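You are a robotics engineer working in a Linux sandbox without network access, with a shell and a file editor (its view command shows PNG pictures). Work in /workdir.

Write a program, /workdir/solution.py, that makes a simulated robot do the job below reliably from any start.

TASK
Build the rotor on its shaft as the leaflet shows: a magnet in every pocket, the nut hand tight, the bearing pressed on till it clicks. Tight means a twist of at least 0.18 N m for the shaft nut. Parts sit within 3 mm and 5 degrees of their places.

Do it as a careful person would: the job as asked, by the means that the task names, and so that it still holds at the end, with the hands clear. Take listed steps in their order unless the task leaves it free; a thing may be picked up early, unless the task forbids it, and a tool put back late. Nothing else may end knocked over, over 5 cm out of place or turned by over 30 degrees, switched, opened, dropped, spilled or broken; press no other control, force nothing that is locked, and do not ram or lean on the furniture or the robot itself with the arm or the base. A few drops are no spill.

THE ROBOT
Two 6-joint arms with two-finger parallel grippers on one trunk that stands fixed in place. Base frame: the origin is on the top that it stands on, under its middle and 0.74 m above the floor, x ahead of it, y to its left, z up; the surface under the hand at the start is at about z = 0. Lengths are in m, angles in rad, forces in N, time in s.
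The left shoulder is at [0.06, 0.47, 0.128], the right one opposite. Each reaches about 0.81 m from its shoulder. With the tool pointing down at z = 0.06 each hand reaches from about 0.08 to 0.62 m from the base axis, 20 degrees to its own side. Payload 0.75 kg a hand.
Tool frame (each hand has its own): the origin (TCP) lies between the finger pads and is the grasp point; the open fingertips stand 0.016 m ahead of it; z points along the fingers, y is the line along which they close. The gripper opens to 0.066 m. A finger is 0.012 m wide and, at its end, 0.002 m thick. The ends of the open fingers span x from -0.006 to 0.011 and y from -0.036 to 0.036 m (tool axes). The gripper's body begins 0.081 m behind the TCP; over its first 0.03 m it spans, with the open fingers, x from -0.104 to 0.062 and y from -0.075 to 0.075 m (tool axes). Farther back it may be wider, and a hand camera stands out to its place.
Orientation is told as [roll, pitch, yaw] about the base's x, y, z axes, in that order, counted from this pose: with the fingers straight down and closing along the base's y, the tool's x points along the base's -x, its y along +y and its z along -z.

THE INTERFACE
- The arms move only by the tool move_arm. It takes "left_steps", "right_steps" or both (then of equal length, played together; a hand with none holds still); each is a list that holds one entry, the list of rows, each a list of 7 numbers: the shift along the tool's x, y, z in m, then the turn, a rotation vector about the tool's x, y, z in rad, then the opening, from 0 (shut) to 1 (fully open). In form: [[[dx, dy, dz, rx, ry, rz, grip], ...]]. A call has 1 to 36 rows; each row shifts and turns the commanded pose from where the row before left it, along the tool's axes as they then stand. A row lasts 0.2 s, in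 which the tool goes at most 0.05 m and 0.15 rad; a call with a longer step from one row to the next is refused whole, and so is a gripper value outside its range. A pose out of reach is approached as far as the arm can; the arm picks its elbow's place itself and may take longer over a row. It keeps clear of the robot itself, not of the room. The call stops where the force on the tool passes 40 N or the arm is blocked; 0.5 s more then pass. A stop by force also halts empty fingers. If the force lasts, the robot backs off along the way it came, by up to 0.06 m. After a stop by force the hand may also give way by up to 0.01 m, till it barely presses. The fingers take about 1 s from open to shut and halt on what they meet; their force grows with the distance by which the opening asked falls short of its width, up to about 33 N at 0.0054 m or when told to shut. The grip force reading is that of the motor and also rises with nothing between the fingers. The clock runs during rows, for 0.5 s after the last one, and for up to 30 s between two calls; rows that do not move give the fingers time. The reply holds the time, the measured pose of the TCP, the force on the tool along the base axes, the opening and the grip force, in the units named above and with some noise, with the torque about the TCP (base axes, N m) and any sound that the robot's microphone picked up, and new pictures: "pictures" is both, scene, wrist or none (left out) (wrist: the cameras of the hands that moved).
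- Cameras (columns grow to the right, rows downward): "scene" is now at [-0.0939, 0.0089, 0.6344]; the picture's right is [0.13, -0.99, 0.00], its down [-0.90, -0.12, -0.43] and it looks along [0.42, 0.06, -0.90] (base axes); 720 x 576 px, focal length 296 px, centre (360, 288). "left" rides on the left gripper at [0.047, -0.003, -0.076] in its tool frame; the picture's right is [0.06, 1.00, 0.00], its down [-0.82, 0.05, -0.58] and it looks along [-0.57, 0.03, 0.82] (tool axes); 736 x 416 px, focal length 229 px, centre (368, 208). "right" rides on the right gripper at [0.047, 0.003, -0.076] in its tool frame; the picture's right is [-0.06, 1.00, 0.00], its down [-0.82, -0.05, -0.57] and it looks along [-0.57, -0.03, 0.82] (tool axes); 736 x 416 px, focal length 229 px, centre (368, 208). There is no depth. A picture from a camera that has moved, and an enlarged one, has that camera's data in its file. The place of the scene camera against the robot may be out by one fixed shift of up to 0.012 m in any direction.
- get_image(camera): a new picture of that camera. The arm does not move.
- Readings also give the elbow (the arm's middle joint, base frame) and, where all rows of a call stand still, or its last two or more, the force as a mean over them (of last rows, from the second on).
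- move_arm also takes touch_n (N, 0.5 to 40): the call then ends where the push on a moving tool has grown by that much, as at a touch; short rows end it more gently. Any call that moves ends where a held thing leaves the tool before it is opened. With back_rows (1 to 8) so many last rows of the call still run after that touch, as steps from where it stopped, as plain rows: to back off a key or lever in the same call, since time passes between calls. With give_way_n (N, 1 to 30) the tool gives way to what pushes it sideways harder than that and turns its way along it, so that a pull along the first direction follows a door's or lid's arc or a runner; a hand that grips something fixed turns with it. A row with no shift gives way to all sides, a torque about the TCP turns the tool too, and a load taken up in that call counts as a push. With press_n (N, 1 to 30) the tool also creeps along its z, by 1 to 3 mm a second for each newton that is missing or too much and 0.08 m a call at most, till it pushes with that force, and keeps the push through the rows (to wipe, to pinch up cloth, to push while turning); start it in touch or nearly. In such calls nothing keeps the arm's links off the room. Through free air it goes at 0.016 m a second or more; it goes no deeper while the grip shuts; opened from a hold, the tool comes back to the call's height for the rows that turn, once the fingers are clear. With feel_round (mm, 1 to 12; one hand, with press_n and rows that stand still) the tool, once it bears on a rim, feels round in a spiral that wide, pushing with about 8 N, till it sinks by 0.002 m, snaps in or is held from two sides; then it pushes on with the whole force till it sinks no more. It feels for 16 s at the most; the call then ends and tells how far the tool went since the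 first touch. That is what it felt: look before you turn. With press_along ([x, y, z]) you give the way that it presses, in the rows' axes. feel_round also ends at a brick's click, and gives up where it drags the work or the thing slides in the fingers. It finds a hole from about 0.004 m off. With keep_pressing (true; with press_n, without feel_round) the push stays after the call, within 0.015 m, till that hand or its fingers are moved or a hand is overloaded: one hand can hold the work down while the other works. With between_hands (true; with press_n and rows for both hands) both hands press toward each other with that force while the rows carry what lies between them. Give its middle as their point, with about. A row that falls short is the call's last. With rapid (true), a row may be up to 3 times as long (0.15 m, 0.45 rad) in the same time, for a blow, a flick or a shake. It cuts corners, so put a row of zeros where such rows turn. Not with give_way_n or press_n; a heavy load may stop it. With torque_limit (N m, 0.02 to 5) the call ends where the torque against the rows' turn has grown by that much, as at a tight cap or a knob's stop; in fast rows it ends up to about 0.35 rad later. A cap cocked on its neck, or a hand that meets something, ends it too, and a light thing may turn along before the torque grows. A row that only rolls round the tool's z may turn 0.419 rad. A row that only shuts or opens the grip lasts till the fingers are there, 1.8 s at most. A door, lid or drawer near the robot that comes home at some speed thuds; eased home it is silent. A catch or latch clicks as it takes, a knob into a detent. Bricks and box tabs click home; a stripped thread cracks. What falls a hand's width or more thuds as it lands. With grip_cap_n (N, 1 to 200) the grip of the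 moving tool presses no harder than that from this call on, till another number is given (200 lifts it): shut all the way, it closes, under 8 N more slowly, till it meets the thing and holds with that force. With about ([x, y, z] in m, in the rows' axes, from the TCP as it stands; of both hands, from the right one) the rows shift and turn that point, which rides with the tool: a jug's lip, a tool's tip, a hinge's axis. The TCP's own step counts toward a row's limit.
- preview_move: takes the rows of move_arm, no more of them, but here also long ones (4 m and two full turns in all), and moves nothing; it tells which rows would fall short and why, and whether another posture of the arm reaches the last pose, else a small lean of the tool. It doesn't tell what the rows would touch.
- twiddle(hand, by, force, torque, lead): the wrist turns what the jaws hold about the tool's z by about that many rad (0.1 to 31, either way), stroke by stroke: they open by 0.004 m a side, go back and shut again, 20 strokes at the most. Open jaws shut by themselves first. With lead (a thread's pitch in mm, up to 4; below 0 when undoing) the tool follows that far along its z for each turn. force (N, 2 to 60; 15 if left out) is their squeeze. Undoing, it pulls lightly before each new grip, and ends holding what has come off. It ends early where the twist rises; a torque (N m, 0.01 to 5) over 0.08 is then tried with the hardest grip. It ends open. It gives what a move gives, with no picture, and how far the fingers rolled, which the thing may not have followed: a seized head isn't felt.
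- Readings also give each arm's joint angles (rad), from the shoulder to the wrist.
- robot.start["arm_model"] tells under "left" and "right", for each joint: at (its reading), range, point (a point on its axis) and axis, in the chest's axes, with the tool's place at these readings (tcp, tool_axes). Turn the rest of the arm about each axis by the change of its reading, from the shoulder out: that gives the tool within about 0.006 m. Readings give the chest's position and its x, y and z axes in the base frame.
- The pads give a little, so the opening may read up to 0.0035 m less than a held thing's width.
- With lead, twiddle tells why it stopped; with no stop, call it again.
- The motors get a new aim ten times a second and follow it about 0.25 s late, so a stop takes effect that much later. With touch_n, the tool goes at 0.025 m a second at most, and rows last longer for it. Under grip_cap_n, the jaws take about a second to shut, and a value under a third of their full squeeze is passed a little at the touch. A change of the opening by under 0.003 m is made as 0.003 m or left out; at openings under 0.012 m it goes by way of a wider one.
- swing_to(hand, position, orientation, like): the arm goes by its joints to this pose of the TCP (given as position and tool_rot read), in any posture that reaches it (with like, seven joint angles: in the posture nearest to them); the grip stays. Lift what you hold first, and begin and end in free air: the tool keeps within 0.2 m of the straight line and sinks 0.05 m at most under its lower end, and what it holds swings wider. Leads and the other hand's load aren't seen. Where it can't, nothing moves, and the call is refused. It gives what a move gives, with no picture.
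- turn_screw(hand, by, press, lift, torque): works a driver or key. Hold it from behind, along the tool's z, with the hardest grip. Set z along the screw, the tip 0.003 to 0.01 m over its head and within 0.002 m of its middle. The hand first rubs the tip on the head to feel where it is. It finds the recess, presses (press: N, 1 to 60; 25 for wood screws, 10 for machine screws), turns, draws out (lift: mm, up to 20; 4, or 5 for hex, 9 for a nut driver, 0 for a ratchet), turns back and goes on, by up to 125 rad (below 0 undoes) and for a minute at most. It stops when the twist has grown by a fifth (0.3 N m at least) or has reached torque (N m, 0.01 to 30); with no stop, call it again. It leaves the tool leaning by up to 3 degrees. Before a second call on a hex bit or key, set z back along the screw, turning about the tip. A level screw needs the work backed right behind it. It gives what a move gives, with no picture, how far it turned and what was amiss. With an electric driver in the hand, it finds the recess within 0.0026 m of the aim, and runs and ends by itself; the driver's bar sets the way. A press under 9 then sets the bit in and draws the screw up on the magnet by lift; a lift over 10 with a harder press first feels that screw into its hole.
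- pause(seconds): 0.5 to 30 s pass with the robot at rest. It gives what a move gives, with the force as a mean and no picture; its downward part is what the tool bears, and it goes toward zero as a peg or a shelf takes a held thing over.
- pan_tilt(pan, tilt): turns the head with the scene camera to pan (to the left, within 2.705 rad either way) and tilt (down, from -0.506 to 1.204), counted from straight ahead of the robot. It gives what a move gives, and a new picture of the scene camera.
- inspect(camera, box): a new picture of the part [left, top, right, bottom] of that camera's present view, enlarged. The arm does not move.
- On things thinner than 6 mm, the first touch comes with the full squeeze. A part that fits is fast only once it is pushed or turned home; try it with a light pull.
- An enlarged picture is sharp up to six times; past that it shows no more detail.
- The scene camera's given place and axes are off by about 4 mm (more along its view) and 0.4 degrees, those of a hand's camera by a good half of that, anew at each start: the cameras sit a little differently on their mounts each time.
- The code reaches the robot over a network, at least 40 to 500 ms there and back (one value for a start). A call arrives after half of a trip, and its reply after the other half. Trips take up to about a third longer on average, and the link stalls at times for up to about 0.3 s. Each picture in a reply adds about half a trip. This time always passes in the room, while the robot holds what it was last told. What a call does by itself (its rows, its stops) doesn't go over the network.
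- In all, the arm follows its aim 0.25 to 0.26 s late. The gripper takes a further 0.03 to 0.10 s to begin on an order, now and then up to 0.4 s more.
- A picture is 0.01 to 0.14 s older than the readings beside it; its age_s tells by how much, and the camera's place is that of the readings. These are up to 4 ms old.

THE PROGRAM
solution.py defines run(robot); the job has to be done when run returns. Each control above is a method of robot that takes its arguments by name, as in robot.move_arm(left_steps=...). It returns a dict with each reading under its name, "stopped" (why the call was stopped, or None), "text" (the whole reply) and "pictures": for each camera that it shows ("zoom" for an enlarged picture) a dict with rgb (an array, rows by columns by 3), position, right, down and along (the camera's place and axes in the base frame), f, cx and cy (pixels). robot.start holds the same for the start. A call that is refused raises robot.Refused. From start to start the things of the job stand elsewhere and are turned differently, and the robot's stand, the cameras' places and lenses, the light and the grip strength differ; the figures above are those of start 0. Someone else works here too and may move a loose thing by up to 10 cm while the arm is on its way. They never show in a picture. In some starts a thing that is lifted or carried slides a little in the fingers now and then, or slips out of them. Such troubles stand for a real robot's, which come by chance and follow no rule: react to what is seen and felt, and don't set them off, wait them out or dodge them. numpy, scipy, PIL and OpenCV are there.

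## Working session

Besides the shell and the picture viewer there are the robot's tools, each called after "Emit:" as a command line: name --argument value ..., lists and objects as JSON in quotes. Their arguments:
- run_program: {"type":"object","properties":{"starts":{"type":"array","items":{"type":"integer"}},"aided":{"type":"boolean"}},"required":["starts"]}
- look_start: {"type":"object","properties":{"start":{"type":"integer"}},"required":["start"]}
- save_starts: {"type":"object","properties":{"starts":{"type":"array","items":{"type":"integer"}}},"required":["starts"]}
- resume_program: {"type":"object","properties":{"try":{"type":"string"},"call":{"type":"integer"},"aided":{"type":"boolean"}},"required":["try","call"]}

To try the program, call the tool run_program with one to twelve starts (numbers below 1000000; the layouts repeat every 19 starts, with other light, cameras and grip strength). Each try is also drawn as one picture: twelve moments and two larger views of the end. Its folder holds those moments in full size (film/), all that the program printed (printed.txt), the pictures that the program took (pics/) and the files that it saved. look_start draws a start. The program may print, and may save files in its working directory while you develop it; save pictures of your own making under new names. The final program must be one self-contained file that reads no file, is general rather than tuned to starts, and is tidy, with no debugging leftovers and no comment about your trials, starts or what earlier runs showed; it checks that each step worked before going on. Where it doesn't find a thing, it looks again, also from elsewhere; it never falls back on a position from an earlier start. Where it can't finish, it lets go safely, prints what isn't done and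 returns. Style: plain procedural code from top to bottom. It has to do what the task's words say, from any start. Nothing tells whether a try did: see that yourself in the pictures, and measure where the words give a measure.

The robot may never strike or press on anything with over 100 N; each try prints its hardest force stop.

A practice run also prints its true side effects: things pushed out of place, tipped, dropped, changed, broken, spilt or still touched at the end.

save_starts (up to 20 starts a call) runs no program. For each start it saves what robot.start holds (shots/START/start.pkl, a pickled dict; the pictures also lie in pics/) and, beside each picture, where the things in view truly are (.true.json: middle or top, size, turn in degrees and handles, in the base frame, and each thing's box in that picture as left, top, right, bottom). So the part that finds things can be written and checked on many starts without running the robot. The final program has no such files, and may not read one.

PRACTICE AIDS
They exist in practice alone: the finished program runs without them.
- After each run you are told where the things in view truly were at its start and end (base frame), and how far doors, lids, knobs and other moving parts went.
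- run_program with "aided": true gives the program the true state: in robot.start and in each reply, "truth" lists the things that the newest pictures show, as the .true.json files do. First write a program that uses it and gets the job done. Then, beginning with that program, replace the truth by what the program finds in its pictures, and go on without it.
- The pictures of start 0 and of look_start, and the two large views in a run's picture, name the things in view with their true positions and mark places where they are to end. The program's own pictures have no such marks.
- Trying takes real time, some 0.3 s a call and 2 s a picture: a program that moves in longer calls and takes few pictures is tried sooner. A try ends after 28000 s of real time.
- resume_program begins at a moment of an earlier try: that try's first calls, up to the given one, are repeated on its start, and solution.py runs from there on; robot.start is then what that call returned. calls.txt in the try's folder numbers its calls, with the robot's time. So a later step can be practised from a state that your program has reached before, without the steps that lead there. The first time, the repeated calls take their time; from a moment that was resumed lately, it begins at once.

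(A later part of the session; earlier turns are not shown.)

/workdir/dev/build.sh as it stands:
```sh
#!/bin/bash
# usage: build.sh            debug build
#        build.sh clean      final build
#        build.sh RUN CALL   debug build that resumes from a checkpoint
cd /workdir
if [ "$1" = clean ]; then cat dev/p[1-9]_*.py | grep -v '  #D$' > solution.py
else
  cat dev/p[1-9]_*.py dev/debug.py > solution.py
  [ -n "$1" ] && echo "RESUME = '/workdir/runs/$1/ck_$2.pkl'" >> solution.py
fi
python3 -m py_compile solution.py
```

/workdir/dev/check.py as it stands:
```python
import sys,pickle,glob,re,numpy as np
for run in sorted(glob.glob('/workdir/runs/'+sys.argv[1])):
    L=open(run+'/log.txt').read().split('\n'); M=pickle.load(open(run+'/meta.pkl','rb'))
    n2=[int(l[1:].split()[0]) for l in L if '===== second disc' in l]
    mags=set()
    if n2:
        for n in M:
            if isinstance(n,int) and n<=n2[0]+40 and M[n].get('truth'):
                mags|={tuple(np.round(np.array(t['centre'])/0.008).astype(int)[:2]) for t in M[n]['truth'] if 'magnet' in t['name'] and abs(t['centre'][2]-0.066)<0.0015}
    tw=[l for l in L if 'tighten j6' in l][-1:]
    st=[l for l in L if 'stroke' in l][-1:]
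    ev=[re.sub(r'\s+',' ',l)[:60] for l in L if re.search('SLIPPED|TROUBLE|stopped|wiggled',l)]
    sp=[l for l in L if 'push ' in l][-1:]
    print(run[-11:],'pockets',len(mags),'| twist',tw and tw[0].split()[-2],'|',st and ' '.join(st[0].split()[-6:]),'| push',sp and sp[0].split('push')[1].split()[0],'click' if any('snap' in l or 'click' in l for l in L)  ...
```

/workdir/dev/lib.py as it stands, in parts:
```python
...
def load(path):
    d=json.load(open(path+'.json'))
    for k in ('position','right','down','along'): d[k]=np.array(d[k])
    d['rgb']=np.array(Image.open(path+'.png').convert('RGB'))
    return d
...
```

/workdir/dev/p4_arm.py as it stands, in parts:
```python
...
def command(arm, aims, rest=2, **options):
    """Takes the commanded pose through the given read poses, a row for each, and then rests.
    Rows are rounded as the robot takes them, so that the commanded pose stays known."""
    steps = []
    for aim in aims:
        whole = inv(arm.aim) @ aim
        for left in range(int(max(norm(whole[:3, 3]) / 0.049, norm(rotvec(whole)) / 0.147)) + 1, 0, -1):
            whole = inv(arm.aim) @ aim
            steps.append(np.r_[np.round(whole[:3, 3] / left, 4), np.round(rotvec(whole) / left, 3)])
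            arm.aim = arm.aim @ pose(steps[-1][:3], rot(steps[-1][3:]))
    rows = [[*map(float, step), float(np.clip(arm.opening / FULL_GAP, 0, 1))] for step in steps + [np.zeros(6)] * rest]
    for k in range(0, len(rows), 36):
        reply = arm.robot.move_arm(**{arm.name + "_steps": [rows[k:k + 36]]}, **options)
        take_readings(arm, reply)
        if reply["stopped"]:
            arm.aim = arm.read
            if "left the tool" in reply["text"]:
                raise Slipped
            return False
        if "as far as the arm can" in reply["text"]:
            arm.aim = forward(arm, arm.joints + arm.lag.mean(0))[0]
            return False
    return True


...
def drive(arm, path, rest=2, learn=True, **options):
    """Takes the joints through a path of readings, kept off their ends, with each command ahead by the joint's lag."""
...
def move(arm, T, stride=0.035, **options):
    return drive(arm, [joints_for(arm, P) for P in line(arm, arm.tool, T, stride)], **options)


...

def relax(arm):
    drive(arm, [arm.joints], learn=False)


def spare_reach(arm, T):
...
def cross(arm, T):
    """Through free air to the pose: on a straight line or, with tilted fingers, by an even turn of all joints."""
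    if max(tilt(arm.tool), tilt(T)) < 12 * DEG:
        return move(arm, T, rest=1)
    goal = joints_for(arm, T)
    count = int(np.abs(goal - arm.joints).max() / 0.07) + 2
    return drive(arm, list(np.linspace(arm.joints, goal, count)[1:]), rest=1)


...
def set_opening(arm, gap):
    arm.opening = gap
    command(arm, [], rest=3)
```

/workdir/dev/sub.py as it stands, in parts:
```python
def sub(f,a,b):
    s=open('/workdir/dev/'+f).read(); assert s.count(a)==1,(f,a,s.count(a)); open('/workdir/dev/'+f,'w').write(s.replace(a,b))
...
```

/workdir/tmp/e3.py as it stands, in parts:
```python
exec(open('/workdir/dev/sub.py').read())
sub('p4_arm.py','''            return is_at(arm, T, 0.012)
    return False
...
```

```bash
cd /workdir; grep -E 'on shaft (disc|stack)|^\S+ +\S+ stack ' runs/039_start103/log.txt | cut -c1-200; grep -E 'SLIPPED|look_for|fetch|put at|=====|>>' runs/039_start103/log.txt | cut -c1-200; cat dev/debug.py; python3 -c "
import pickle
m=pickle.load(open('runs/039_start103/meta.pkl','rb')); print(type(m), list(m)[:20] if hasattr(m,'__iter__') else '')"
```

```text
[ 84   143s] on shaft disc 0.92 1.00 [188.1 -43.9  42.6 179.6   0. ] TRUE [200 -50  47] -90.0
[129   216s] on shaft stack 0.85 0.95 [ 189.1  -43.5   49.8 -179.9    0.2] TRUE [200 -50  66] -90.0
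[150   245s] stack 0.99 [ 189.2  -44.    49.5 -179.9    0.1] TRUE [200 -50  66] -90.0
[162   266s] stack 0.98 [189.7 -44.   49.1 179.    0.2] TRUE [200 -50  66] -91.0
[182   291s] stack 0.99 [189.6 -43.9  49.5 178.9   0.1] TRUE [200 -50  66] -91.0
[199   319s] stack 0.98 [189.3 -43.8  49.2 177.7   0.1] TRUE [200 -50  66] -92.0
[223   353s] stack 0.99 [189.  -43.9  49.5 177.7   0.1] TRUE [200 -50  66] -92.0
[234   368s] stack 0.99 [188.7 -43.8  48.9 178.1   0.1] TRUE [200 -50  66] -91.0
[257   396s] stack 0.98 [189.1 -44.3  49.6 178.4   0.1] TRUE [200 -50  66] -91.0
[267   410s] stack 0.98 [189.  -44.4  49.5 178.1   0.1] TRUE [200 -50  66] -92.0
[290   444s] stack 0.99 [189.3 -44.5  49.6 178.3   0. ] TRUE [200 -50  66] -92.0
[301   459s] stack 0.92 [189.  -44.6  49.1 178.2   0. ] TRUE [200 -50  66] -91.0
[321   486s] stack 1.00 [189.3 -44.6  49.6 177.9   0.1] TRUE [200 -50  66] -91.0
[334   508s] stack 0.98 [189.5 -44.5  49.2 177.8   0.2] TRUE [200 -50  66] -92.0
[373   577s] on shaft disc 0.89 1.00 [189.4 -43.4  80.9 179.6   0.1] TRUE [200 -50  85] -89.0
[ 30    47s] ===== first disc checkpoint 30
[ 84   143s] ===== stack checkpoint 84
[129   216s] ===== magnet 1 checkpoint 129
[162   266s] ===== magnet 2 checkpoint 162
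[199   319s] ===== magnet 3 checkpoint 199
[234   368s] ===== magnet 4 checkpoint 234
[267   410s] ===== magnet 5 checkpoint 267
[301   459s] ===== magnet 6 checkpoint 301
[334   508s] ===== second disc checkpoint 334
[373   577s] ===== nut checkpoint 373
[405   624s] ===== tightening the nut checkpoint 405
[479   835s]    >> move_arm ['stopped in row 29 (right hand): the torque grew by the amount asked; the commanded pose is now the measured one']
[493   855s] ===== bearing checkpoint 493
[515   895s] look_for bearing [266.65 -10.85  -0.  ] 0.025 0.32 [ 244.8   -1.4   18.  -155.7   89.9] [240.  -3.  18.] TRUE [326  11   5] 95.0
[534   921s] look_for bearing [312.8   15.91  -0.  ] 0.025 0.89 [315.7  15.2   0.1  -0.    0.2] [316.  15.   5.] TRUE [326  11   5] 95.0
[568   976s] ===== pressing the bearing checkpoint 568
[583   996s]    >> move_arm ['heard: snap']

# ================================================================ DEBUG
import pickle, time, functools, os, traceback
from PIL import Image
np.set_printoptions(precision=2, suppress=True, linewidth=220)
U = np.repeat([MM, DEG], 3)
DBG = SimpleNamespace(log=open('log.txt', 'w'), n=0, robot=None, views=[], t=0.0, p=0)
def log(*a):
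    print('[%3d %5.0fs]' % (DBG.n, DBG.t), *a, file=DBG.log); DBG.log.flush()
def xyh(T):
    return None if T is None else np.r_[T[:3, 3] / MM, heading(T) / DEG, lean(T) / DEG].round(1)
class Spy:
    def __init__(s, robot):
        s._r = robot; s.start = robot.start; s.Refused = robot.Refused
    def __getattr__(s, name):
        f = getattr(s._r, name)
        def g(**kw):
            DBG.n += 1
            r = f(**kw)
            if name in ('inspect', 'get_image', 'pan_tilt') or r.get('pictures'):
                META.setdefault('pics', {})[DBG.n] = DBG.p; DBG.p += len(r['pictures'])
            DBG.t = r.get('time_s', DBG.t); DBG.truth = r.get('truth', getattr(DBG, 'truth', None))
            extra = [l for l in r.get('text', '').split('\n') if not l.startswith(('time_s', 'left_', 'right_', 'chest', 'head', 'stops so far', 'truth', 'left joints', 'right joints'))]
            if name not in ('inspect', 'get_image') and (extra or r.get('stopped')): log('   >>', name, extra or r.get('stopped'))
            return r
        return g
def wrapped(name):
    def deco(w):
        f = globals()[name]
        globals()[name] = functools.wraps(f)(lambda *a, **k: w(f, *a, **k))
    return deco
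@wrapped('make_view')
def _(f, picture, camera):
    v = f(picture, camera); v.n = DBG.n; v.pic = {k: picture[k] for k in ('f', 'cx', 'cy')}; v.items = []; v.arm = None; v.truth = getattr(DBG, 'truth', None)
    DBG.views.append(v)
    if len(DBG.views) > 3: flush(DBG.views.pop(0))
    return v
@wrapped('hand_view')
def _(f, arm, *a, **k):
    v = f(arm, *a, **k); v.arm = dict(tool=arm.tool.copy(), gap=arm.gap, mount=arm.mount.copy(), name=arm.name); return v
@wrapped('support')
def _(f, view, T, edges):
    r = f(view, T, edges)
    if hasattr(view, 'items'): view.items.append((r, T, edges))
    return r
META = {}
def flush(v):
    best = {}
    for r, T, e in v.items:
        key = (len(e) // 30, tuple(np.round(T[:2, 3] / 0.03)))
        if key not in best or r[0] > best[key][0][0]: best[key] = (r, T, e)
    items = sorted(best.values(), key=lambda x: -x[0][0])[:12]
    META[v.n] = dict(truth=v.truth, camera=v.camera, pic=v.pic, arm=v.arm, items=[(r, T, e.astype(np.float32)) for r, T, e in items])
    if v.image.shape[1] > 1000: Image.fromarray(np.clip(v.image ** 2 / 255, 0, 255).astype(np.uint8)).save('scene_%03d.jpg' % v.n, quality=95)
@wrapped('find_in_scene')
def _(f, view, part, *a, **k):
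    t = time.process_time(); r = f(view, part, *a, **k); log('scene', part.name, [xyh(T) for T in r], '%.1fs' % (time.process_time() - t)); return r
@wrapped('locate')
def _(f, view, part, *a, **k):
    r = f(view, part, *a, **k); log('  locate', part.name, ['%.2f %s' % (s, xyh(T)[:4]) for s, T in r[:4]]); return r
@wrapped('solve_offsets')
def _(f, arm, stand, sights):
    before = difference(true_pose(arm, sights[-1][0]) @ sights[-1][1], stand) / U
    f(arm, stand, sights); log('calib', arm.name, 'miss', before, 'offsets', arm.offsets / DEG, arm.shift / MM)
@wrapped('face_key')
def _(f, stand, views):
    r = f(stand, views); log('stand', xyh(r)); return r
def state(arm, tag, T=None):
    r = arm.reply
    log('  ', tag, 'z %.1f' % (arm.tool[2, 3] / MM), '' if T is None else (difference(arm.tool, T) / U).round(1), 'F', r.get(arm.name + '_mean force', r.get(arm.name + '_wrist_force')), 'gap %.1f' % (arm.gap / MM))
@wrapped('drive')
def _(f, arm, path, rest=2, learn=True, **k):
    q0, a0, lag = arm.joints.copy(), inverse(arm, arm.aim), arm.lag.copy()
    r = f(arm, path, rest, learn, **k)
    META.setdefault('drives', []).append(dict(n=DBG.n, arm=arm.name, q0=q0, a0=a0, goal=path[-1], rows=len(path), aim=inverse(arm, arm.aim), q1=arm.joints.copy(), lag=lag, learn=learn, done=r, gap=arm.gap, J=forward(arm, arm.joints)[1], w=np.r_[arm.reply.get(arm.name + '_mean force', arm.reply[arm.name + '_wrist_force']), arm.reply[arm.name + '_ft_torque']]))
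    return r
RESUME = None
def checkpoint(job, extra=None):
    arms = [{k: v for k, v in vars(a).items() if k not in ('robot', 'reply')} for a in job.arms]
    rest = {k: v for k, v in vars(job).items() if k not in ('robot', 'arms', 'steps', 'last', 'view', 'first_view')}
    for v in (job.first_view, job.view):
        vf = os.path.abspath('view_%d.pkl' % v.n)
        if not os.path.exists(vf): pickle.dump(SimpleNamespace(**dict(vars(v), items=[], image=np.round(v.image).astype(np.uint8))), open(vf, 'wb'))
    extra = dict(view='view_%d.pkl' % job.view.n, first_view='view_%d.pkl' % job.first_view.n, last=getattr(getattr(job, 'last', None), 'name', None))
    pickle.dump(dict(arms=arms, rest=rest, left=len(job.steps), n=DBG.n, extra=extra), open('ck_%d.pkl' % DBG.n, 'wb'))
def truth_of(part, T):
    ts = [t for t in (getattr(DBG, 'truth', None) or []) if part.name in t['name']]
    if not ts: return ''
    c = apply(T, (0, 0, part.height / 2)); t = min(ts, key=lambda t: norm(np.array(t['centre']) - c))
    return 'TRUE %s %s' % (np.round(np.array(t['centre']) * 1000).astype(int), t['yaw']) + (' tilt %s' % t['tilt'] if t.get('tilt') else '')
@wrapped('run')
def _(f, robot):
    global prepare, make_arm
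    spy = Spy(robot)
    if RESUME:
        ck = pickle.load(open(RESUME, 'rb')); DBG.n = ck['n']
        def make_arm(robot, name):
            a = SimpleNamespace(robot=robot, **[a for a in ck['arms'] if a['name'] == name][0]); a.reply = robot.start; return a
        def prepare(job):
            vars(job).update(ck['rest']); job.steps = job.steps[-ck['left']:]
            for k in ('view', 'first_view'):
                v = pickle.load(open(os.path.dirname(RESUME) + '/' + ck['extra'][k], 'rb')); v.image = v.image.astype(np.float32); setattr(job, k, v)
            job.last = ([a for a in job.arms if a.name == ck['extra']['last']] + [None])[0]
    try:
        f(spy)
    finally:
        for v in DBG.views: flush(v)
        pickle.dump(META, open('meta.pkl', 'wb'))
<class 'dict'> ['drives', 'pics', 4, 10, 11, 13, 15, 17, 19, 22, 24, 26, 28, 30, 34, 37, 45, 50, 84, 88]
```

```bash
cd /workdir; cat > tmp/t30.py <<'E'
import pickle,glob,numpy as np
for d in sorted(glob.glob('runs/03[0-9]_*')):
    try: m=pickle.load(open(d+'/meta.pkl','rb'))
    except Exception as e: continue
    hist={}
    for k in sorted(k for k in m if isinstance(k,int)):
        for t in m[k]['truth'] or []:
            if ('disc' in t['name'] or 'stack' in t['name']) and t['centre'][2]>0.04:
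                h=hist.setdefault(t['name'][:20]+'%.0f'%(t['centre'][2]*1000),[])
                if not h or h[-1]!=t['yaw']: h.append(t['yaw'])
    print(d[5:],{k[-8:]:v[-5:] for k,v in hist.items() if k[-2:] in('47','66','85')})
E
python3 tmp/t30.py | cut -c1-220 | tail -60
```

```text
033_start59 {}
033_start60 {}
033_start61 {}
034_start19 {'d disc47': [-90.0, -91.0, -90.0, -91.0, -92.0], ' stack66': [-90.0, -91.0, -92.0, -91.0, -93.0], 'd disc85': [-90.0, -91.0]}
034_start20 {'d disc47': [-90.0, -91.0], ' stack66': [-90.0, -89.0, -90.0], 'd disc85': [-89.0, -90.0]}
034_start28 {'d disc47': [-90.0], ' stack66': [-90.0, -91.0], 'd disc85': [-91.0]}
034_start30 {'d disc47': [-90.0, -91.0], ' stack66': [-90.0, -91.0, -92.0], 'd disc85': [-89.0, -87.0, -88.0]}
034_start62 {'d disc47': [-90.0, -91.0, -92.0], ' stack66': [-90.0, -91.0, -92.0], 'd disc85': [-90.0, -91.0]}
034_start63 {'d disc47': [-90.0, -91.0, -90.0, -91.0, -92.0], ' stack66': [-91.0, -90.0, -92.0, -91.0, -92.0], 'd disc85': [-89.0, -90.0]}
034_start64 {'d disc47': [-90.0, -89.0, -90.0], ' stack66': [-90.0, -88.0, -90.0, -91.0], 'd disc85': [-90.0, -91.0]}
034_start65 {'d disc47': [-90.0, -91.0, -92.0], ' stack66': [-90.0, -91.0, -92.0], 'd disc85': [-89.0, -90.0]}
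034_start66 {'d disc47': [-90.0, -92.0, -91.0, -92.0], ' stack66': [-90.0, -91.0, -92.0, -91.0, -92.0], 'd disc85': [-91.0, -92.0]}
034_start67 {'d disc47': [-90.0, -93.0, -91.0, -92.0], ' stack66': [-90.0, -88.0, -89.0], 'd disc85': [-89.0, -88.0]}
034_start68 {'d disc47': [-90.0, -89.0], ' stack66': [-90.0, -88.0], 'd disc85': [-91.0, -87.0, -88.0]}
034_start69 {'d disc47': [-92.0, -93.0, -92.0, -93.0], ' stack66': [-90.0, -92.0, -91.0, -90.0, -91.0], 'd disc85': [-89.0, -91.0]}
035_start70 {}
035_start71 {}
035_start72 {}
035_start73 {}
035_start74 {}
035_start75 {}
035_start76 {}
035_start77 {}
035_start78 {}
035_start79 {}
036_start70 {}
036_start74 {}
036_start75 {}
036_start76 {}
036_start77 {}
036_start78 {}
036_start80 {}
036_start81 {}
036_start82 {}
036_start83 {}
037_start84 {'d disc47': [-88.0, -89.0, -90.0], ' stack66': [-90.0, -91.0, -90.0, -91.0, -92.0], 'd disc85': [-92.0, -93.0]}
037_start85 {'d disc47': [-90.0, -91.0, -89.0], ' stack66': [-91.0, -88.0, -89.0, -90.0, -89.0], 'd disc85': [-91.0, -87.0]}
037_start86 {'d disc47': [-91.0, -93.0], ' stack66': [-90.0, -89.0, -90.0, -91.0], 'd disc85': [-89.0, -91.0]}
037_start87 {'d disc47': [-90.0, -89.0, -88.0, -89.0, -90.0], ' stack66': [-90.0, -91.0], 'd disc85': [-90.0]}
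037_start88 {'d disc47': [-90.0, -89.0, -88.0, -89.0, -90.0], ' stack66': [-89.0, -88.0, -89.0, -90.0, -91.0], 'd disc85': [-91.0, -92.0]}
037_start89 {'d disc47': [-90.0, -92.0, -91.0], ' stack66': [-90.0, -91.0, -90.0, -91.0], 'd disc85': [-90.0, -91.0]}
037_start90 {'d disc47': [-91.0, -90.0, -91.0], ' stack66': [-90.0, -89.0, -90.0, -89.0, -90.0], 'd disc85': [-90.0, -91.0]}
037_start91 {'d disc47': [-91.0, -89.0, -87.0, -88.0, -89.0], ' stack66': [-91.0, -89.0, -87.0, -88.0], 'd disc85': [-90.0, -91.0]}
037_start92 {'d disc47': [-88.0, -89.0, -88.0, -89.0], ' stack66': [-90.0, -92.0, -91.0, -92.0], 'd disc85': [-91.0, -93.0]}
037_start93 {'d disc47': [-91.0, -90.0, -89.0, -90.0, -91.0], ' stack66': [-90.0, -89.0, -91.0, -92.0], 'd disc85': [-90.0, -91.0]}
037_start94 {'d disc47': [-90.0, -88.0, -89.0], ' stack66': [-90.0, -89.0, -90.0]}
037_start95 {'d disc47': [-91.0, -90.0, -89.0, -90.0], ' stack66': [-90.0, -89.0, -88.0, -87.0, -88.0], 'd disc85': [-88.0, -87.0, -88.0]}
038_start94 {}
039_start100 {'d disc47': [-90.0, -91.0], ' stack66': [-90.0, -91.0], 'd disc85': [-90.0, -92.0]}
039_start101 {'d disc47': [-89.0, -90.0], ' stack66': [-90.0, -89.0, -90.0], ' disc147': [-89.0], 'd disc85': [-89.0, -87.0]}
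039_start102 {'d disc47': [-91.0, -90.0, -91.0, -92.0], ' stack66': [-89.0, -90.0, -91.0, -90.0, -91.0], 'd disc85': [-91.0, -87.0]}
039_start103 {'d disc47': [-90.0, -91.0, -92.0, -93.0, -94.0], ' stack66': [-91.0, -92.0, -91.0, -92.0, -93.0], 'd disc85': [-89.0, -90.0]}
039_start104 {'d disc47': [-90.0, -91.0], 'stack147': [-90.0], ' stack66': [-89.0, -90.0, -91.0], 'd disc85': [-90.0, -91.0]}
039_start105 {'d disc47': [-90.0, -91.0], ' stack66': [-90.0, -89.0, -90.0, -91.0], 'd disc85': [-89.0, -91.0]}
039_start89 {'d disc47': [-90.0, -92.0, -91.0, -92.0], ' stack66': [-87.0, -89.0, -88.0, -87.0, -89.0], 'd disc85': [-89.0, -90.0]}
039_start94 {'d disc47': [-89.0, -90.0, -89.0, -90.0], ' stack66': [-90.0, -89.0, -90.0], 'd disc85': [-90.0, -92.0]}
039_start96 {'d disc47': [-90.0]}
039_start97 {'d disc47': [-90.0, -91.0], ' stack66': [-90.0, -89.0, -90.0, -91.0], 'd disc85': [-90.0, -91.0]}
039_start98 {'d disc47': [-90.0, -91.0, -89.0, -90.0, -91.0], ' stack66': [-91.0, -90.0, -91.0], 'd disc85': [-89.0, -87.0]}
039_start99 {'d disc47': [-91.0, -92.0], ' stack66': [-90.0, -91.0, -90.0, -91.0], 'd disc85': [-92.0, -93.0]}
```

```bash
cd /workdir; cat > tmp/e40.py <<'E'
exec(open('/workdir/dev/sub.py').read())
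sub('p4_arm.py','''            if "left the tool" in reply["text"]:''','''            if arm.opening == 0 and "left the tool" in reply["text"]:''')
sub('p4_arm.py','''def relax(arm):
    drive(arm, [arm.joints], learn=False)''','''def relax(arm):
    """Takes the strain off the arm, whether or not it still holds anything."""
    with suppress(Slipped):
        drive(arm, [arm.joints], learn=False)''')
sub('p4_arm.py','''        return move(arm, T, rest=1)
''','''        return move(arm, T, rest=3)
''')
sub('p4_arm.py','''count)[1:]), rest=1)''','''count)[1:]), rest=3)''')
E
cat dev/sub.py; cd dev && python3 ../tmp/e40.py; cd ..; diff dev/old/v9/p4_arm.py dev/p4_arm.py
```

```text
def sub(f,a,b):
    s=open('/workdir/dev/'+f).read(); assert s.count(a)==1,(f,a,s.count(a)); open('/workdir/dev/'+f,'w').write(s.replace(a,b))
def cut(f,start,end,new):
    s=open('/workdir/dev/'+f).read(); assert s.count(start)==1,(f,start,s.count(start)); i=s.index(start); j=s.index(end,i+1) if end else len(s)
    open('/workdir/dev/'+f,'w').write(s[:i]+new+s[j:])
100c100
<             if "left the tool" in reply["text"]:
---
>             if arm.opening == 0 and "left the tool" in reply["text"]:
217c217,219
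<     drive(arm, [arm.joints], learn=False)
---
>     """Takes the strain off the arm, whether or not it still holds anything."""
>     with suppress(Slipped):
>         drive(arm, [arm.joints], learn=False)
247c249
<         return move(arm, T, rest=1)
---
>         return move(arm, T, rest=3)
250c252
<     return drive(arm, list(np.linspace(arm.joints, goal, count)[1:]), rest=1)
---
>     return drive(arm, list(np.linspace(arm.joints, goal, count)[1:]), rest=3)
```

```bash
cd /workdir; cat > tmp/e41.py <<'E'
exec(open('/workdir/dev/sub.py').read())
sub('p4_arm.py','''    arm.opening = gap
    command(arm, [], rest=3)''','''    arm.opening = gap
    with suppress(Slipped):
        command(arm, [], rest=3)''')
E
python3 tmp/e41.py; dev/build.sh
```

```text
(no output)
```

Emit:
run_program --starts '[96,106,107,108,109,110,111,112,113,114,115,116]' --aided true

```text
start 96: the program ran to its end; ended at 1081 s after 655 calls; force stops 1, the hardest at 40 N; side effects: none; picture: runs/040_start96/film.png
truly, at the start (base frame, m): lamination stack middle [0.375, -0.094, 0.016], turned 15.0 degrees; brass end disc middle [0.215, 0.142, 0.017], turned -120.0 degrees; brass end disc middle [0.215, 0.238, 0.017], turned -40.0 degrees; magnet blank middle [0.222, -0.14, 0.02], turned -90.0 degrees; magnet blank middle [0.222, -0.19, 0.02], turned -90.0 degrees; magnet blank middle [0.222, -0.24, 0.02], turned -90.0 degrees; magnet blank middle [0.278, -0.14, 0.02], turned -90.0 degrees; magnet blank middle [0.278, -0.19, 0.02], turned -90.0 degrees; magnet blank middle [0.278, -0.24, 0.02], turned -90.0 degrees; shaft nut middle [0.375, 0.137, 0.005], turned -79.0 degrees; rotor bearing middle [0.061, -0.094, 0.005], turned 24.0 degrees;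 rotor leaflet middle [0.525, -0.009, 0.133], turned -88.0 degrees
truly, at the end (base frame, m): lamination stack middle [0.25, 0.0, 0.066], turned -89.0 degrees; brass end disc middle [0.25, 0.0, 0.047], turned -89.0 degrees; brass end disc middle [0.25, 0.0, 0.085], turned -91.0 degrees; shaft nut middle [0.25, 0.0, 0.092], turned -30.0 degrees; rotor bearing middle [0.25, 0.0, 0.104], turned -142.0 degrees; clipboard middle [0.515, 0.46, 0.009], turned -95.0 degrees

start 106: the program ran to its end; ended at 887 s after 542 calls; force stops 0; side effects: none; picture: runs/040_start106/film.png
truly, at the start (base frame, m): lamination stack middle [0.322, 0.172, 0.016], turned 25.0 degrees; brass end disc middle [0.213, 0.141, 0.017], turned -123.0 degrees; brass end disc middle [0.215, 0.238, 0.017], turned -40.0 degrees; magnet blank middle [0.222, -0.14, 0.02], turned -90.0 degrees; magnet blank middle [0.222, -0.19, 0.02], turned -90.0 degrees; magnet blank middle [0.222, -0.24, 0.02], turned -90.0 degrees; magnet blank middle [0.278, -0.14, 0.02], turned -90.0 degrees; magnet blank middle [0.278, -0.19, 0.02], turned -90.0 degrees; magnet blank middle [0.278, -0.24, 0.02], turned -90.0 degrees; shaft nut middle [0.411, -0.149, 0.005], turned 109.0 degrees; rotor bearing middle [0.058, -0.182, 0.005], turned 168.0 degrees; rotor leaflet middle [0.558, 0.004, 0.133], turned -89.0 degrees
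truly, at the end (base frame, m): lamination stack middle [0.25, 0.0, 0.066], turned -90.0 degrees; brass end disc middle [0.25, 0.0, 0.085], turned -88.0 degrees; brass end disc middle [0.25, 0.0, 0.047], turned -89.0 degrees; rotor bearing middle [0.25, 0.0, 0.104], turned -32.0 degrees; clipboard middle [0.515, 0.46, 0.009], turned -95.0 degrees

start 107: the program ran to its end; ended at 1720 s after 956 calls; force stops 0; side effects: none; picture: runs/040_start107/film.png
truly, at the start (base frame, m): lamination stack middle [0.173, 0.155, 0.016], turned -168.0 degrees; brass end disc middle [0.065, 0.142, 0.017], turned -120.0 degrees; brass end disc middle [0.065, 0.24, 0.017], turned -39.0 degrees; magnet blank middle [0.072, -0.14, 0.02], turned -90.0 degrees; magnet blank middle [0.072, -0.19, 0.02], turned -90.0 degrees; magnet blank middle [0.072, -0.24, 0.02], turned -90.0 degrees; magnet blank middle [0.128, -0.14, 0.02], turned -90.0 degrees; magnet blank middle [0.128, -0.19, 0.02], turned -90.0 degrees; magnet blank middle [0.128, -0.24, 0.02], turned -90.0 degrees; shaft nut middle [0.002, 0.114, 0.005], turned 83.0 degrees; rotor bearing middle [0.241, -0.244, 0.005], turned -166.0 degrees; clipboard middle [0.365, 0.46, 0.009], turned -95.0 degrees
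truly, at the end (base frame, m): lamination stack middle [0.1, 0.0, 0.066], turned -92.0 degrees; brass end disc middle [0.1, 0.0, 0.047], turned -92.0 degrees; brass end disc middle [0.1, 0.0, 0.085], turned -92.0 degrees; rotor bearing middle [0.1, 0.0, 0.104], turned 164.0 degrees; clipboard middle [0.365, 0.46, 0.009], turned -95.0 degrees

start 108: the program ran to its end; ended at 1054 s after 562 calls; force stops 0; side effects: none; picture: runs/040_start108/film.png
truly, at the start (base frame, m): lamination stack middle [0.206, 0.055, 0.016], turned 51.0 degrees; brass end disc middle [0.065, 0.092, 0.017], turned -120.0 degrees; brass end disc middle [0.065, 0.188, 0.017], turned -40.0 degrees; magnet blank middle [0.072, -0.19, 0.02], turned -90.0 degrees; magnet blank middle [0.072, -0.24, 0.02], turned -90.0 degrees; magnet blank middle [0.072, -0.29, 0.02], turned -90.0 degrees; magnet blank middle [0.128, -0.19, 0.02], turned -90.0 degrees; magnet blank middle [0.128, -0.24, 0.02], turned -90.0 degrees; magnet blank middle [0.128, -0.29, 0.02], turned -90.0 degrees; shaft nut middle [0.211, -0.283, 0.005], turned -143.0 degrees; rotor bearing middle [0.228, -0.351, 0.005], turned -149.0 degrees; clipboard middle [0.365, 0.41, 0.009], turned -95.0 degrees
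truly, at the end (base frame, m): lamination stack middle [0.1, -0.05, 0.066], turned -91.0 degrees; brass end disc middle [0.1, -0.05, 0.047], turned -91.0 degrees; brass end disc middle [0.1, -0.05, 0.085], turned -88.0 degrees; rotor bearing middle [0.1, -0.05, 0.104], turned 100.0 degrees; clipboard middle [0.365, 0.41, 0.009], turned -95.0 degrees

start 109: the program ran to its end; ended at 977 s after 560 calls; force stops 0; side effects: none; picture: runs/040_start109/film.png
truly, at the start (base frame, m): lamination stack middle [0.274, 0.128, 0.016], turned -19.0 degrees; brass end disc middle [0.165, 0.092, 0.017], turned -120.0 degrees; brass end disc middle [0.165, 0.188, 0.017], turned -40.0 degrees; magnet blank middle [0.172, -0.19, 0.02], turned -90.0 degrees; magnet blank middle [0.172, -0.24, 0.02], turned -90.0 degrees; magnet blank middle [0.172, -0.29, 0.02], turned -90.0 degrees; magnet blank middle [0.228, -0.19, 0.02], turned -90.0 degrees; magnet blank middle [0.228, -0.24, 0.02], turned -90.0 degrees; magnet blank middle [0.228, -0.29, 0.02], turned -90.0 degrees; shaft nut middle [0.14, 0.022, 0.005], turned -144.0 degrees; rotor bearing middle [0.335, -0.379, 0.005], turned -127.0 degrees; clipboard middle [0.465, 0.41, 0.009], turned -95.0 degrees; rotor leaflet middle [0.452, -0.073, 0.133], turned -95.0 degrees
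truly, at the end (base frame, m): lamination stack middle [0.2, -0.05, 0.066], turned -92.0 degrees; brass end disc middle [0.2, -0.05, 0.047], turned -92.0 degrees; brass end disc middle [0.2, -0.05, 0.085], turned -91.0 degrees; rotor bearing middle [0.2, -0.05, 0.104], turned 74.0 degrees; clipboard middle [0.465, 0.41, 0.009], turned -95.0 degrees; rotor leaflet middle [0.452, -0.073, 0.133], turned -95.0 degrees

start 110: the program ran to its end; ended at 1019 s after 624 calls; force stops 1, the hardest at 40 N; side effects: none; picture: runs/040_start110/film.png
truly, at the start (base frame, m): lamination stack middle [0.357, 0.018, 0.016], turned 147.0 degrees; brass end disc middle [0.215, 0.142, 0.017], turned -120.0 degrees; brass end disc middle [0.215, 0.238, 0.017], turned -40.0 degrees; magnet blank middle [0.222, -0.14, 0.02], turned -90.0 degrees; magnet blank middle [0.222, -0.19, 0.02], turned -90.0 degrees; magnet blank middle [0.222, -0.24, 0.02], turned -90.0 degrees; magnet blank middle [0.278, -0.14, 0.02], turned -90.0 degrees; magnet blank middle [0.278, -0.19, 0.02], turned -90.0 degrees; magnet blank middle [0.278, -0.24, 0.02], turned -90.0 degrees; shaft nut middle [0.368, -0.286, 0.005], turned 49.0 degrees; rotor bearing middle [0.119, -0.108, 0.005], turned 40.0 degrees; rotor leaflet middle [0.535, 0.067, 0.133], turned -95.0 degrees
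truly, at the end (base frame, m): lamination stack middle [0.25, 0.0, 0.066], turned -92.0 degrees; brass end disc middle [0.25, 0.0, 0.085], turned -91.0 degrees; brass end disc middle [0.25, 0.0, 0.047], turned -90.0 degrees; rotor bearing middle [0.25, 0.0, 0.104], turned 20.0 degrees; clipboard middle [0.515, 0.46, 0.009], turned -95.0 degrees

start 111: the program ran to its end; ended at 1309 s after 645 calls; force stops 0; side effects: none; picture: runs/040_start111/film.png
truly, at the start (base frame, m): lamination stack middle [0.018, 0.264, 0.016], turned 97.0 degrees; brass end disc middle [0.114, 0.144, 0.017], turned -116.0 degrees; brass end disc middle [0.115, 0.238, 0.017], turned -40.0 degrees; magnet blank middle [0.122, -0.14, 0.02], turned -90.0 degrees; magnet blank middle [0.122, -0.19, 0.02], turned -90.0 degrees; magnet blank middle [0.122, -0.24, 0.02], turned -90.0 degrees; magnet blank middle [0.178, -0.14, 0.02], turned -90.0 degrees; magnet blank middle [0.178, -0.19, 0.02], turned -90.0 degrees; magnet blank middle [0.178, -0.24, 0.02], turned -90.0 degrees; shaft nut middle [0.206, 0.066, 0.005], turned 176.0 degrees; rotor bearing middle [0.247, -0.266, 0.005], turned 11.0 degrees; rotor leaflet middle [0.458, 0.04, 0.133], turned -103.0 degrees
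truly, at the end (base frame, m): lamination stack middle [0.15, 0.0, 0.066], turned -91.0 degrees; brass end disc middle [0.15, 0.0, 0.047], turned -91.0 degrees; brass end disc middle [0.15, 0.0, 0.085], turned -91.0 degrees; rotor bearing middle [0.15, 0.0, 0.104], turned 51.0 degrees; clipboard middle [0.415, 0.46, 0.009], turned -95.0 degrees

start 112: the program ran to its end; ended at 1490 s after 794 calls; force stops 0; side effects: none; picture: runs/040_start112/film.png
truly, at the start (base frame, m): lamination stack middle [0.284, 0.265, 0.016], turned 147.0 degrees; brass end disc middle [0.165, 0.142, 0.017], turned -120.0 degrees; brass end disc middle [0.165, 0.238, 0.017], turned -40.0 degrees; magnet blank middle [0.172, -0.14, 0.02], turned -90.0 degrees; magnet blank middle [0.172, -0.19, 0.02], turned -90.0 degrees; magnet blank middle [0.172, -0.24, 0.02], turned -90.0 degrees; magnet blank middle [0.228, -0.14, 0.02], turned -90.0 degrees; magnet blank middle [0.228, -0.19, 0.02], turned -90.0 degrees; magnet blank middle [0.228, -0.24, 0.02], turned -90.0 degrees; shaft nut middle [0.272, 0.032, 0.005], turned 125.0 degrees; rotor bearing middle [0.019, -0.109, 0.005], turned -141.0 degrees; rotor leaflet middle [0.449, -0.125, 0.133], turned -97.0 degrees
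truly, at the end (base frame, m): lamination stack middle [0.2, 0.0, 0.066], turned -91.0 degrees; brass end disc middle [0.165, 0.142, 0.017], turned -120.0 degrees; brass end disc middle [0.2, 0.0, 0.047], turned -89.0 degrees; magnet blank middle [0.228, -0.24, 0.02], turned -90.0 degrees; shaft nut middle [0.272, 0.032, 0.005], turned 125.0 degrees; rotor bearing middle [0.019, -0.109, 0.005], turned -141.0 degrees; clipboard middle [0.465, 0.46, 0.009], turned -95.0 degrees; rotor leaflet middle [0.449, -0.125, 0.133], turned -97.0 degrees
Not done: magnet 5, magnet 6, second disc, nut, tightening the nut, bearing, pressing the bearing - the magnet is not to be seen where a hand can get it

start 113: the program ran to its end; ended at 909 s after 551 calls; force stops 0; side effects: none; picture: runs/040_start113/film.png
truly, at the start (base frame, m): lamination stack middle [0.262, 0.049, 0.016], turned 82.0 degrees; brass end disc middle [0.117, 0.142, 0.017], turned -106.0 degrees; brass end disc middle [0.115, 0.238, 0.017], turned -40.0 degrees; magnet blank middle [0.122, -0.14, 0.02], turned -90.0 degrees; magnet blank middle [0.122, -0.19, 0.02], turned -90.0 degrees; magnet blank middle [0.122, -0.24, 0.02], turned -90.0 degrees; magnet blank middle [0.178, -0.14, 0.02], turned -90.0 degrees; magnet blank middle [0.178, -0.19, 0.02], turned -90.0 degrees; magnet blank middle [0.178, -0.24, 0.02], turned -90.0 degrees; shaft nut middle [-0.024, -0.243, 0.005], turned -52.0 degrees; rotor bearing middle [0.277, -0.251, 0.005], turned 83.0 degrees; clipboard middle [0.415, 0.46, 0.009], turned -95.0 degrees; rotor leaflet middle [0.472, 0.019, 0.133], turned -100.0 degrees
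truly, at the end (base frame, m): lamination stack middle [0.15, 0.0, 0.066], turned -92.0 degrees; brass end disc middle [0.15, 0.0, 0.085], turned -91.0 degrees; rotor bearing middle [0.15, 0.0, 0.104], turned 32.0 degrees; clipboard middle [0.415, 0.46, 0.009], turned -95.0 degrees

start 114: the program ran to its end; ended at 999 s after 574 calls; force stops 0; side effects: none; picture: runs/040_start114/film.png
truly, at the start (base frame, m): lamination stack middle [0.351, 0.041, 0.016], turned 68.0 degrees; brass end disc middle [0.215, 0.142, 0.017], turned -120.0 degrees; brass end disc middle [0.215, 0.238, 0.017], turned -40.0 degrees; magnet blank middle [0.222, -0.14, 0.02], turned -90.0 degrees; magnet blank middle [0.222, -0.19, 0.02], turned -90.0 degrees; magnet blank middle [0.222, -0.24, 0.02], turned -90.0 degrees; magnet blank middle [0.278, -0.14, 0.02], turned -90.0 degrees; magnet blank middle [0.278, -0.19, 0.02], turned -90.0 degrees; magnet blank middle [0.278, -0.24, 0.02], turned -90.0 degrees; shaft nut middle [0.348, -0.096, 0.005], turned 174.0 degrees; rotor bearing middle [0.109, -0.245, 0.005], turned -10.0 degrees; clipboard middle [0.515, 0.46, 0.009], turned -95.0 degrees; rotor leaflet middle [0.521, 0.073, 0.133], turned -95.0 degrees
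truly, at the end (base frame, m): lamination stack middle [0.25, 0.0, 0.066], turned -90.0 degrees; brass end disc middle [0.25, 0.0, 0.047], turned -90.0 degrees; brass end disc middle [0.25, 0.0, 0.085], turned -87.0 degrees; rotor bearing middle [0.25, 0.0, 0.104], turned -41.0 degrees; clipboard middle [0.515, 0.46, 0.009], turned -95.0 degrees

start 115: the program ran to its end; ended at 988 s after 611 calls; force stops 0; side effects: none; picture: runs/040_start115/film.png
truly, at the start (base frame, m): lamination stack middle [0.375, -0.094, 0.016], turned 15.0 degrees; brass end disc middle [0.215, 0.142, 0.017], turned -120.0 degrees; brass end disc middle [0.215, 0.238, 0.017], turned -40.0 degrees; magnet blank middle [0.222, -0.14, 0.02], turned -90.0 degrees; magnet blank middle [0.222, -0.19, 0.02], turned -90.0 degrees; magnet blank middle [0.222, -0.24, 0.02], turned -90.0 degrees; magnet blank middle [0.278, -0.14, 0.02], turned -90.0 degrees; magnet blank middle [0.278, -0.19, 0.02], turned -90.0 degrees; magnet blank middle [0.278, -0.24, 0.02], turned -90.0 degrees; shaft nut middle [0.375, 0.137, 0.005], turned -79.0 degrees; rotor bearing middle [0.061, -0.094, 0.005], turned 24.0 degrees; clipboard middle [0.515, 0.46, 0.009], turned -95.0 degrees; rotor leaflet middle [0.525, -0.009, 0.133], turned -88.0 degrees
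truly, at the end (base frame, m): lamination stack middle [0.25, 0.0, 0.066], turned -89.0 degrees; brass end disc middle [0.25, 0.0, 0.047], turned -92.0 degrees; brass end disc middle [0.25, 0.0, 0.085], turned -90.0 degrees; shaft nut middle [0.25, 0.0, 0.092], turned 44.0 degrees; rotor bearing middle [0.25, 0.0, 0.104], turned -35.0 degrees; clipboard middle [0.515, 0.46, 0.009], turned -95.0 degrees

start 116: the program ran to its end; ended at 1456 s after 876 calls; force stops 0; side effects: none; picture: runs/040_start116/film.png
truly, at the start (base frame, m): lamination stack middle [0.249, 0.264, 0.016], turned 140.0 degrees; brass end disc middle [0.114, 0.24, 0.017], turned -127.0 degrees; brass end disc middle [0.115, 0.338, 0.017], turned -40.0 degrees; magnet blank middle [0.122, -0.04, 0.02], turned -90.0 degrees; magnet blank middle [0.122, -0.09, 0.02], turned -90.0 degrees; magnet blank middle [0.122, -0.14, 0.02], turned -90.0 degrees; magnet blank middle [0.178, -0.04, 0.02], turned -90.0 degrees; magnet blank middle [0.178, -0.09, 0.02], turned -90.0 degrees; magnet blank middle [0.178, -0.14, 0.02], turned -90.0 degrees; shaft nut middle [0.107, -0.213, 0.005], turned -80.0 degrees; rotor bearing middle [0.255, 0.038, 0.005], turned -30.0 degrees; clipboard middle [0.415, 0.56, 0.009], turned -95.0 degrees; rotor leaflet middle [0.43, 0.022, 0.133], turned -92.0 degrees
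truly, at the end (base frame, m): lamination stack middle [0.15, 0.1, 0.066], turned -90.0 degrees; brass end disc middle [0.15, 0.1, 0.047], turned -92.0 degrees; brass end disc middle [0.15, 0.1, 0.085], turned -91.0 degrees; rotor bearing middle [0.15, 0.1, 0.104], turned 66.0 degrees; clipboard middle [0.415, 0.56, 0.009], turned -95.0 degrees
```

```bash
cd /workdir; python3 dev/check.py '040_*'; grep -c RESYNC runs/040_*/log.txt | tr '\n' ' '; grep -E 'DROPPED|RECOVERED|fetch|put at|SLIPPED|FAILED|look_for|>>|new things|===== magnet 5|TROUBLE|RESYNC' runs/040_start112/log.txt | cut -c1-250
```

```text
40_start106 pockets 7 | twist 0.34 | stroke 7 z 87.5 left 0.2 | push 14 click | slips 0 wig 5 looks 0 []
40_start107 pockets 6 | twist 0.36 | stroke 11 z 87.1 left 0.1 | push 18 click | slips 2 wig 6 looks 10 []
40_start108 pockets 6 | twist 0.36 | stroke 7 z 87.1 left 0.2 | push 18 click | slips 0 wig 1 looks 0 []
40_start109 pockets 6 | twist 0.36 | stroke 7 z 87.8 left 0.2 | push 14 click | slips 0 wig 10 looks 0 []
40_start110 pockets 6 | twist 0.34 | stroke 7 z 88.2 left 0.2 | push 14 click | slips 0 wig 8 looks 0 []
40_start111 pockets 6 | twist 0.33 | stroke 7 z 86.8 left 0.2 | push 14 click | slips 0 wig 9 looks 0 []
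40_start112 pockets 0 | twist [] | [] | push [] NOCLICK | slips 3 wig 5 looks 39 ["[786  1476s] TROUBLE Trouble('the magnet is not to be seen where a hand can get it') Traceback (most recent call last):"]
40_start113 pockets 6 | twist 0.38 | stroke 7 z 87.7 left 0.2 | push 14 click | slips 0 wig 6 looks 0 []
40_start114 pockets 6 | twist 0.35 | stroke 7 z 87.3 left 0.2 | push 14 click | slips 0 wig 10 looks 0 []
40_start115 pockets 7 | twist 0.4 | stroke 7 z 86.6 left 0.2 | push 14 click | slips 0 wig 8 looks 2 []
40_start116 pockets 6 | twist 0.36 | stroke 7 z 86.0 left 0.2 | push 14 click | slips 3 wig 1 looks 5 []
040_start96 pockets 6 | twist 0.33 | stroke 7 z 87.6 left 0.2 | push 18 click | slips 1 wig 12 looks 1 []
runs/040_start106/log.txt:1 runs/040_start107/log.txt:2 runs/040_start108/log.txt:2 runs/040_start109/log.txt:1 runs/040_start110/log.txt:4 runs/040_start111/log.txt:4 runs/040_start112/log.txt:0 runs/040_start113/log.txt:1 runs/040_start114/log.txt:2 runs/040_start115/log.txt:0 runs/040_start116/log.txt:7 runs/040_start96/log.txt:0 [270   423s] ===== magnet 5 checkpoint 270
[290   450s]    >> move_arm ['heard: thud', 'stopped in row 1 (right hand): the held thing left the tool; the commanded pose is now the measured one']
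[290   450s] SLIPPED [ 153.7 -243.7  175.2  132.3  179.7]
[302   463s] new things [[175.0, -239.0, 0.0], [177.0, -190.0, 0.0], [160.0, -96.0, 0.0], [185.0, -35.0, 0.0], [180.0, 28.0, 0.0], [146.0, 222.0, 0.0], [257.0, 258.0, 0.0]] near [ 153.68 -243.67  175.2 ] []
[311   485s] look_for magnet [ 153.68 -243.67    0.  ] 0.025 0.26 [ 146.8 -258.     0.7    7.3   11.2] [ 150. -257.   16.] TRUE [ 228 -240   20] -90.0
[321   508s] look_for magnet [ 174.6 -238.6    0. ] 0.025 0.13 [ 159.  -239.2    3.7   10.2   19.1] [ 158. -244.   19.] TRUE [ 228 -240   20] -90.0
[331   531s] look_for magnet [ 176.67 -189.5     0.  ] 0.025 0.16 [ 158.9 -188.5    1.5    1.9   25.2] [ 155. -194.   16.] TRUE [ 228 -240   20] -90.0
[341   553s] look_for magnet [159.88 -95.5    0.  ] 0.025 0.74 [ 174.8  -92.1    3.8 -154.5   87. ] [159. -97.   5.] TRUE [175 -94   5] 108.0 tilt 86
[341   553s] fetch right 0.008 [158.5 -93.4  16.6   0.  180. ] 44.3 False [   0.     0.     0.  -154.5   87. ]
[359   588s] put at [ 83.  -99.1  16.6 155.7 179.2] [  69.1 -107.7    3.7   55.5   87. ]
[381   638s] look_for magnet [ 79.77 -94.93   0.  ] 0.025 0.70 [  70.7 -107.8    1.9   52.3   88.4] [ 82. -96.   2.] TRUE [ 97 -93   3] -43.0 tilt 90
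[381   638s] fetch right 0.041 [  75.1 -103.2   16.2   46.8  133. ] 29.5 True [   0.     0.     0.  -127.6  179.8]
[399   683s]    >> move_arm ['stopped in row 4 (right hand): the held thing left the tool; the commanded pose is now the measured one']
[399   683s] SLIPPED in fetch [  68.7 -108.4   24.9   45.5  133.2]
[412   709s] look_for magnet [  68.72 -108.4     0.  ] 0.025 0.55 [  69.4 -109.6    1.2   49.7   88.3] [ 81. -98.   2.] TRUE [ 96 -95   3] -44.0 tilt 90
[412   709s] fetch right 0.035 [  71.4 -107.6   11.8 -134.1  140. ] 29.4 True [   0.     0.     0.  -130.2  179.9]
[428   741s] put at [  68.7 -107.6   33.1   45.8  128.2] [ 80.  -96.   32.   49.8 179.9]
[430   748s]    >> move_arm ['heard: thud', 'stopped in row 16 (right hand): the held thing left the tool; the commanded pose is now the measured one']
[430   748s] SLIPPED in fetch [  70.5 -111.   207.9  -80.5  137. ]
[442   760s] new things [[176.0, -189.0, 0.0], [185.0, -35.0, 0.0], [175.0, -239.0, 0.0], [179.0, 27.0, 0.0], [145.0, 222.0, 0.0], [256.0, 258.0, 0.0]] near [  70.46 -111.01  207.93] []
[451   779s] look_for magnet [  70.46 -111.01    0.  ] 0.025 0.03 [  55.9 -132.2    3.2  146.3   57.1] [  44. -126.   12.] TRUE [200 -21  66] -1.0
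[461   805s] look_for magnet [ 176.18 -189.09    0.  ] 0.025 0.13 [ 154.5 -193.2    3.4    1.6    3.9] [ 155. -194.   19.] TRUE [ 228 -240   20] -90.0
[471   827s] look_for magnet [185.31 -35.23   0.  ] 0.025 0.20 [ 175.3  -64.3   23.4 -108.1   90. ] [160. -60.  23.] TRUE [200 -21  66] -1.0
[481   852s] look_for magnet [ 175.   -238.67    0.  ] 0.025 0.11 [ 161.1 -244.8   -0.4 -178.7   20.3] [ 157. -241.   15.] TRUE [ 228 -240   20] -90.0
[492   877s] look_for magnet [178.95  27.46   0.  ] 0.025 0.20 [139.2  52.2   3.5  78.1  72.1] [154.  54.   8.] TRUE [219  10  66] -61.0
[502   900s] look_for magnet [145.48 222.19   0.  ] 0.025 0.24 [ 165.2  232.    10.6 -178.8   28.7] [158. 230.  25.] TRUE [219  10  66] -61.0
[512   922s] look_for magnet [256.01 258.14   0.  ] 0.025 0.02 [241.5 288.6   3.9  20.8  30.4] [241. 281.  18.] TRUE [219  10  66] -61.0
[523   952s] look_for magnet [   4.12 -112.97    0.  ] 0.025 0.06 [  15.1 -123.7    3.3  107.8   14.6] [  19. -126.   19.] TRUE [200 -21  66] -1.0
[533   972s] look_for magnet [ 159.07 -144.35    0.  ] 0.025 0.25 [ 175.6 -119.6   22.4  -91.9   89.4] [ 160. -120.   23.] TRUE [200 -21  66] -1.0
[543   994s] look_for magnet [ 159.05 -194.35    0.  ] 0.025 0.10 [ 157.8 -191.     6.6   -7.    22.1] [ 153. -195.   21.] TRUE [ 228 -240   20] -90.0
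[553  1017s] look_for magnet [ 215.07 -144.37    0.  ] 0.025 0.24 [ 222.5 -115.4   10.  -141.6   55.4] [ 210. -120.   19.] TRUE [200 -21  66] -1.0
[563  1038s] look_for magnet [ 159.03 -244.35    0.  ] 0.025 0.19 [ 183.2 -266.3    4.2  -82.6   14.5] [ 183. -270.   20.] TRUE [ 228 -240   20] -90.0
[573  1058s] look_for magnet [ 215.05 -194.37    0.  ] 0.025 0.14 [ 213.1 -192.8   10.6   -1.1    0.7] [ 213. -193.   27.] TRUE [ 228 -240   20] -90.0
[583  1079s] look_for magnet [ 215.03 -244.37    0.  ] 0.025 0.30 [ 194.1 -272.7    3.9   23.8   79.7] [ 210. -272.    7.] TRUE [ 228 -240   20] -90.0
[592  1099s] look_for magnet [184.95  -2.53  81.7 ] 0.025 0.27 [182.8  17.4  87.9 -68.7  52.4] [178.   6.  98.] TRUE [182 -10  66] -61.0
[601  1117s] look_for magnet [120. -80.   0.] 0.08 0.30 [ 145.5 -112.1    4.3    0.4   89.4] [ 161. -112.    4.] TRUE [200 -21  66] -1.0
[611  1131s] look_for magnet [-40. -80.   0.] 0.08 0.02 [-17.7 -18.5  20.8 -91.6  90.1] [-34. -18.  21.] TRUE [200 -21  66] -1.0
[621  1149s] look_for magnet [ 120. -240.    0.] 0.08 0.00 [ 156.8 -242.3   -2.9    0.4    0.8] [ 157. -243.   13.] TRUE [ 228 -240   20] -90.0
[631  1166s] look_for magnet [ -40. -240.    0.] 0.08 0.02 [  -0.7 -168.2    4.4  -69.9    0.1] [  -1. -168.   20.] TRUE [ 228 -240   20] -90.0
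[642  1188s] look_for magnet [120.  80.   0.] 0.08 0.12 [163.6  51.8   5.8 -89.3  90.5] [148.  51.   6.] TRUE [219  10  66] -61.0
[653  1210s] look_for magnet [280. -80.   0.] 0.08 0.17 [ 200.1 -101.3    4.5   89.5    2.3] [ 200. -102.   21.] TRUE [200 -21  66] -1.0
[664  1232s] look_for magnet [-40.  80.   0.] 0.08 0.04 [  2.3  -5.6  12.  157.9  89.7] [-13.   0.  12.] TRUE [200 -21  66] -1.0
[675  1252s] look_for magnet [ 280. -240.    0.] 0.08 0.12 [ 194.8 -263.7   20.1   90.4   90.5] [ 211. -264.   20.] TRUE [ 228 -240   20] -90.0
[686  1271s] look_for magnet [280.  80.   0.] 0.08 0.26 [232.4  42.6  -2.6 -67.5   0.9] [232.  43.  13.] TRUE [219  10  66] -61.0
[699  1306s] look_for magnet [ -40. -400.    0.] 0.08 0.04 [ -27.5 -441.7   10.1   40.3    1.8] [ -28. -442.   26.] TRUE [ 228 -240   20] -90.0
[710  1330s] look_for magnet [120. 240.   0.] 0.08 0.17 [161.9 260.   11.4 -91.9  90.7] [146. 260.  11.] TRUE [219  10  66] -61.0
[721  1351s] look_for magnet [ 280. -400.    0.] 0.08 0.03 [ 321.  -330.3   10.7   99.6    2.2] [ 320. -330.   27.] TRUE [ 228 -240   20] -90.0
[732  1371s] look_for magnet [-40. 240.   0.] 0.08 0.03 [ 17.3 190.5   4.3 159.8   0.2] [ 17. 191.  20.] TRUE [219  10  66] -61.0
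[742  1389s] look_for magnet [280. 240.   0.] 0.08 0.03 [330.  321.9   3.2 -59.3   0.2] [330. 322.  19.] TRUE [219  10  66] -61.0
[753  1408s] look_for magnet [ 440. -400.    0.] 0.08 0.11 [ 504.5 -337.9   -2.2   -5.6    1.1] [ 504. -338.   14.] TRUE [ 228 -240   20] -90.0
[764  1426s] look_for magnet [440. 240.   0.] 0.08 0.03 [520.1 320.5   9.9  64.4   0.4] [520. 320.  26.] TRUE [219  10  66] -61.0
[776  1458s] look_for magnet [-40. 400.   0.] 0.08 0.15 [  6.2 430.7   2.9 -44.2  90.4] [ 18. 420.   3.] TRUE [219  10  66] -61.0
[786  1476s] look_for magnet [280. 400.   0.] 0.08 0.27 [282.9 386.9   2.3 174.5   3.2] [282. 387.  18.] TRUE [219  10  66] -61.0
[786  1476s] TROUBLE Trouble('the magnet is not to be seen where a hand can get it') Traceback (most recent call last):
```

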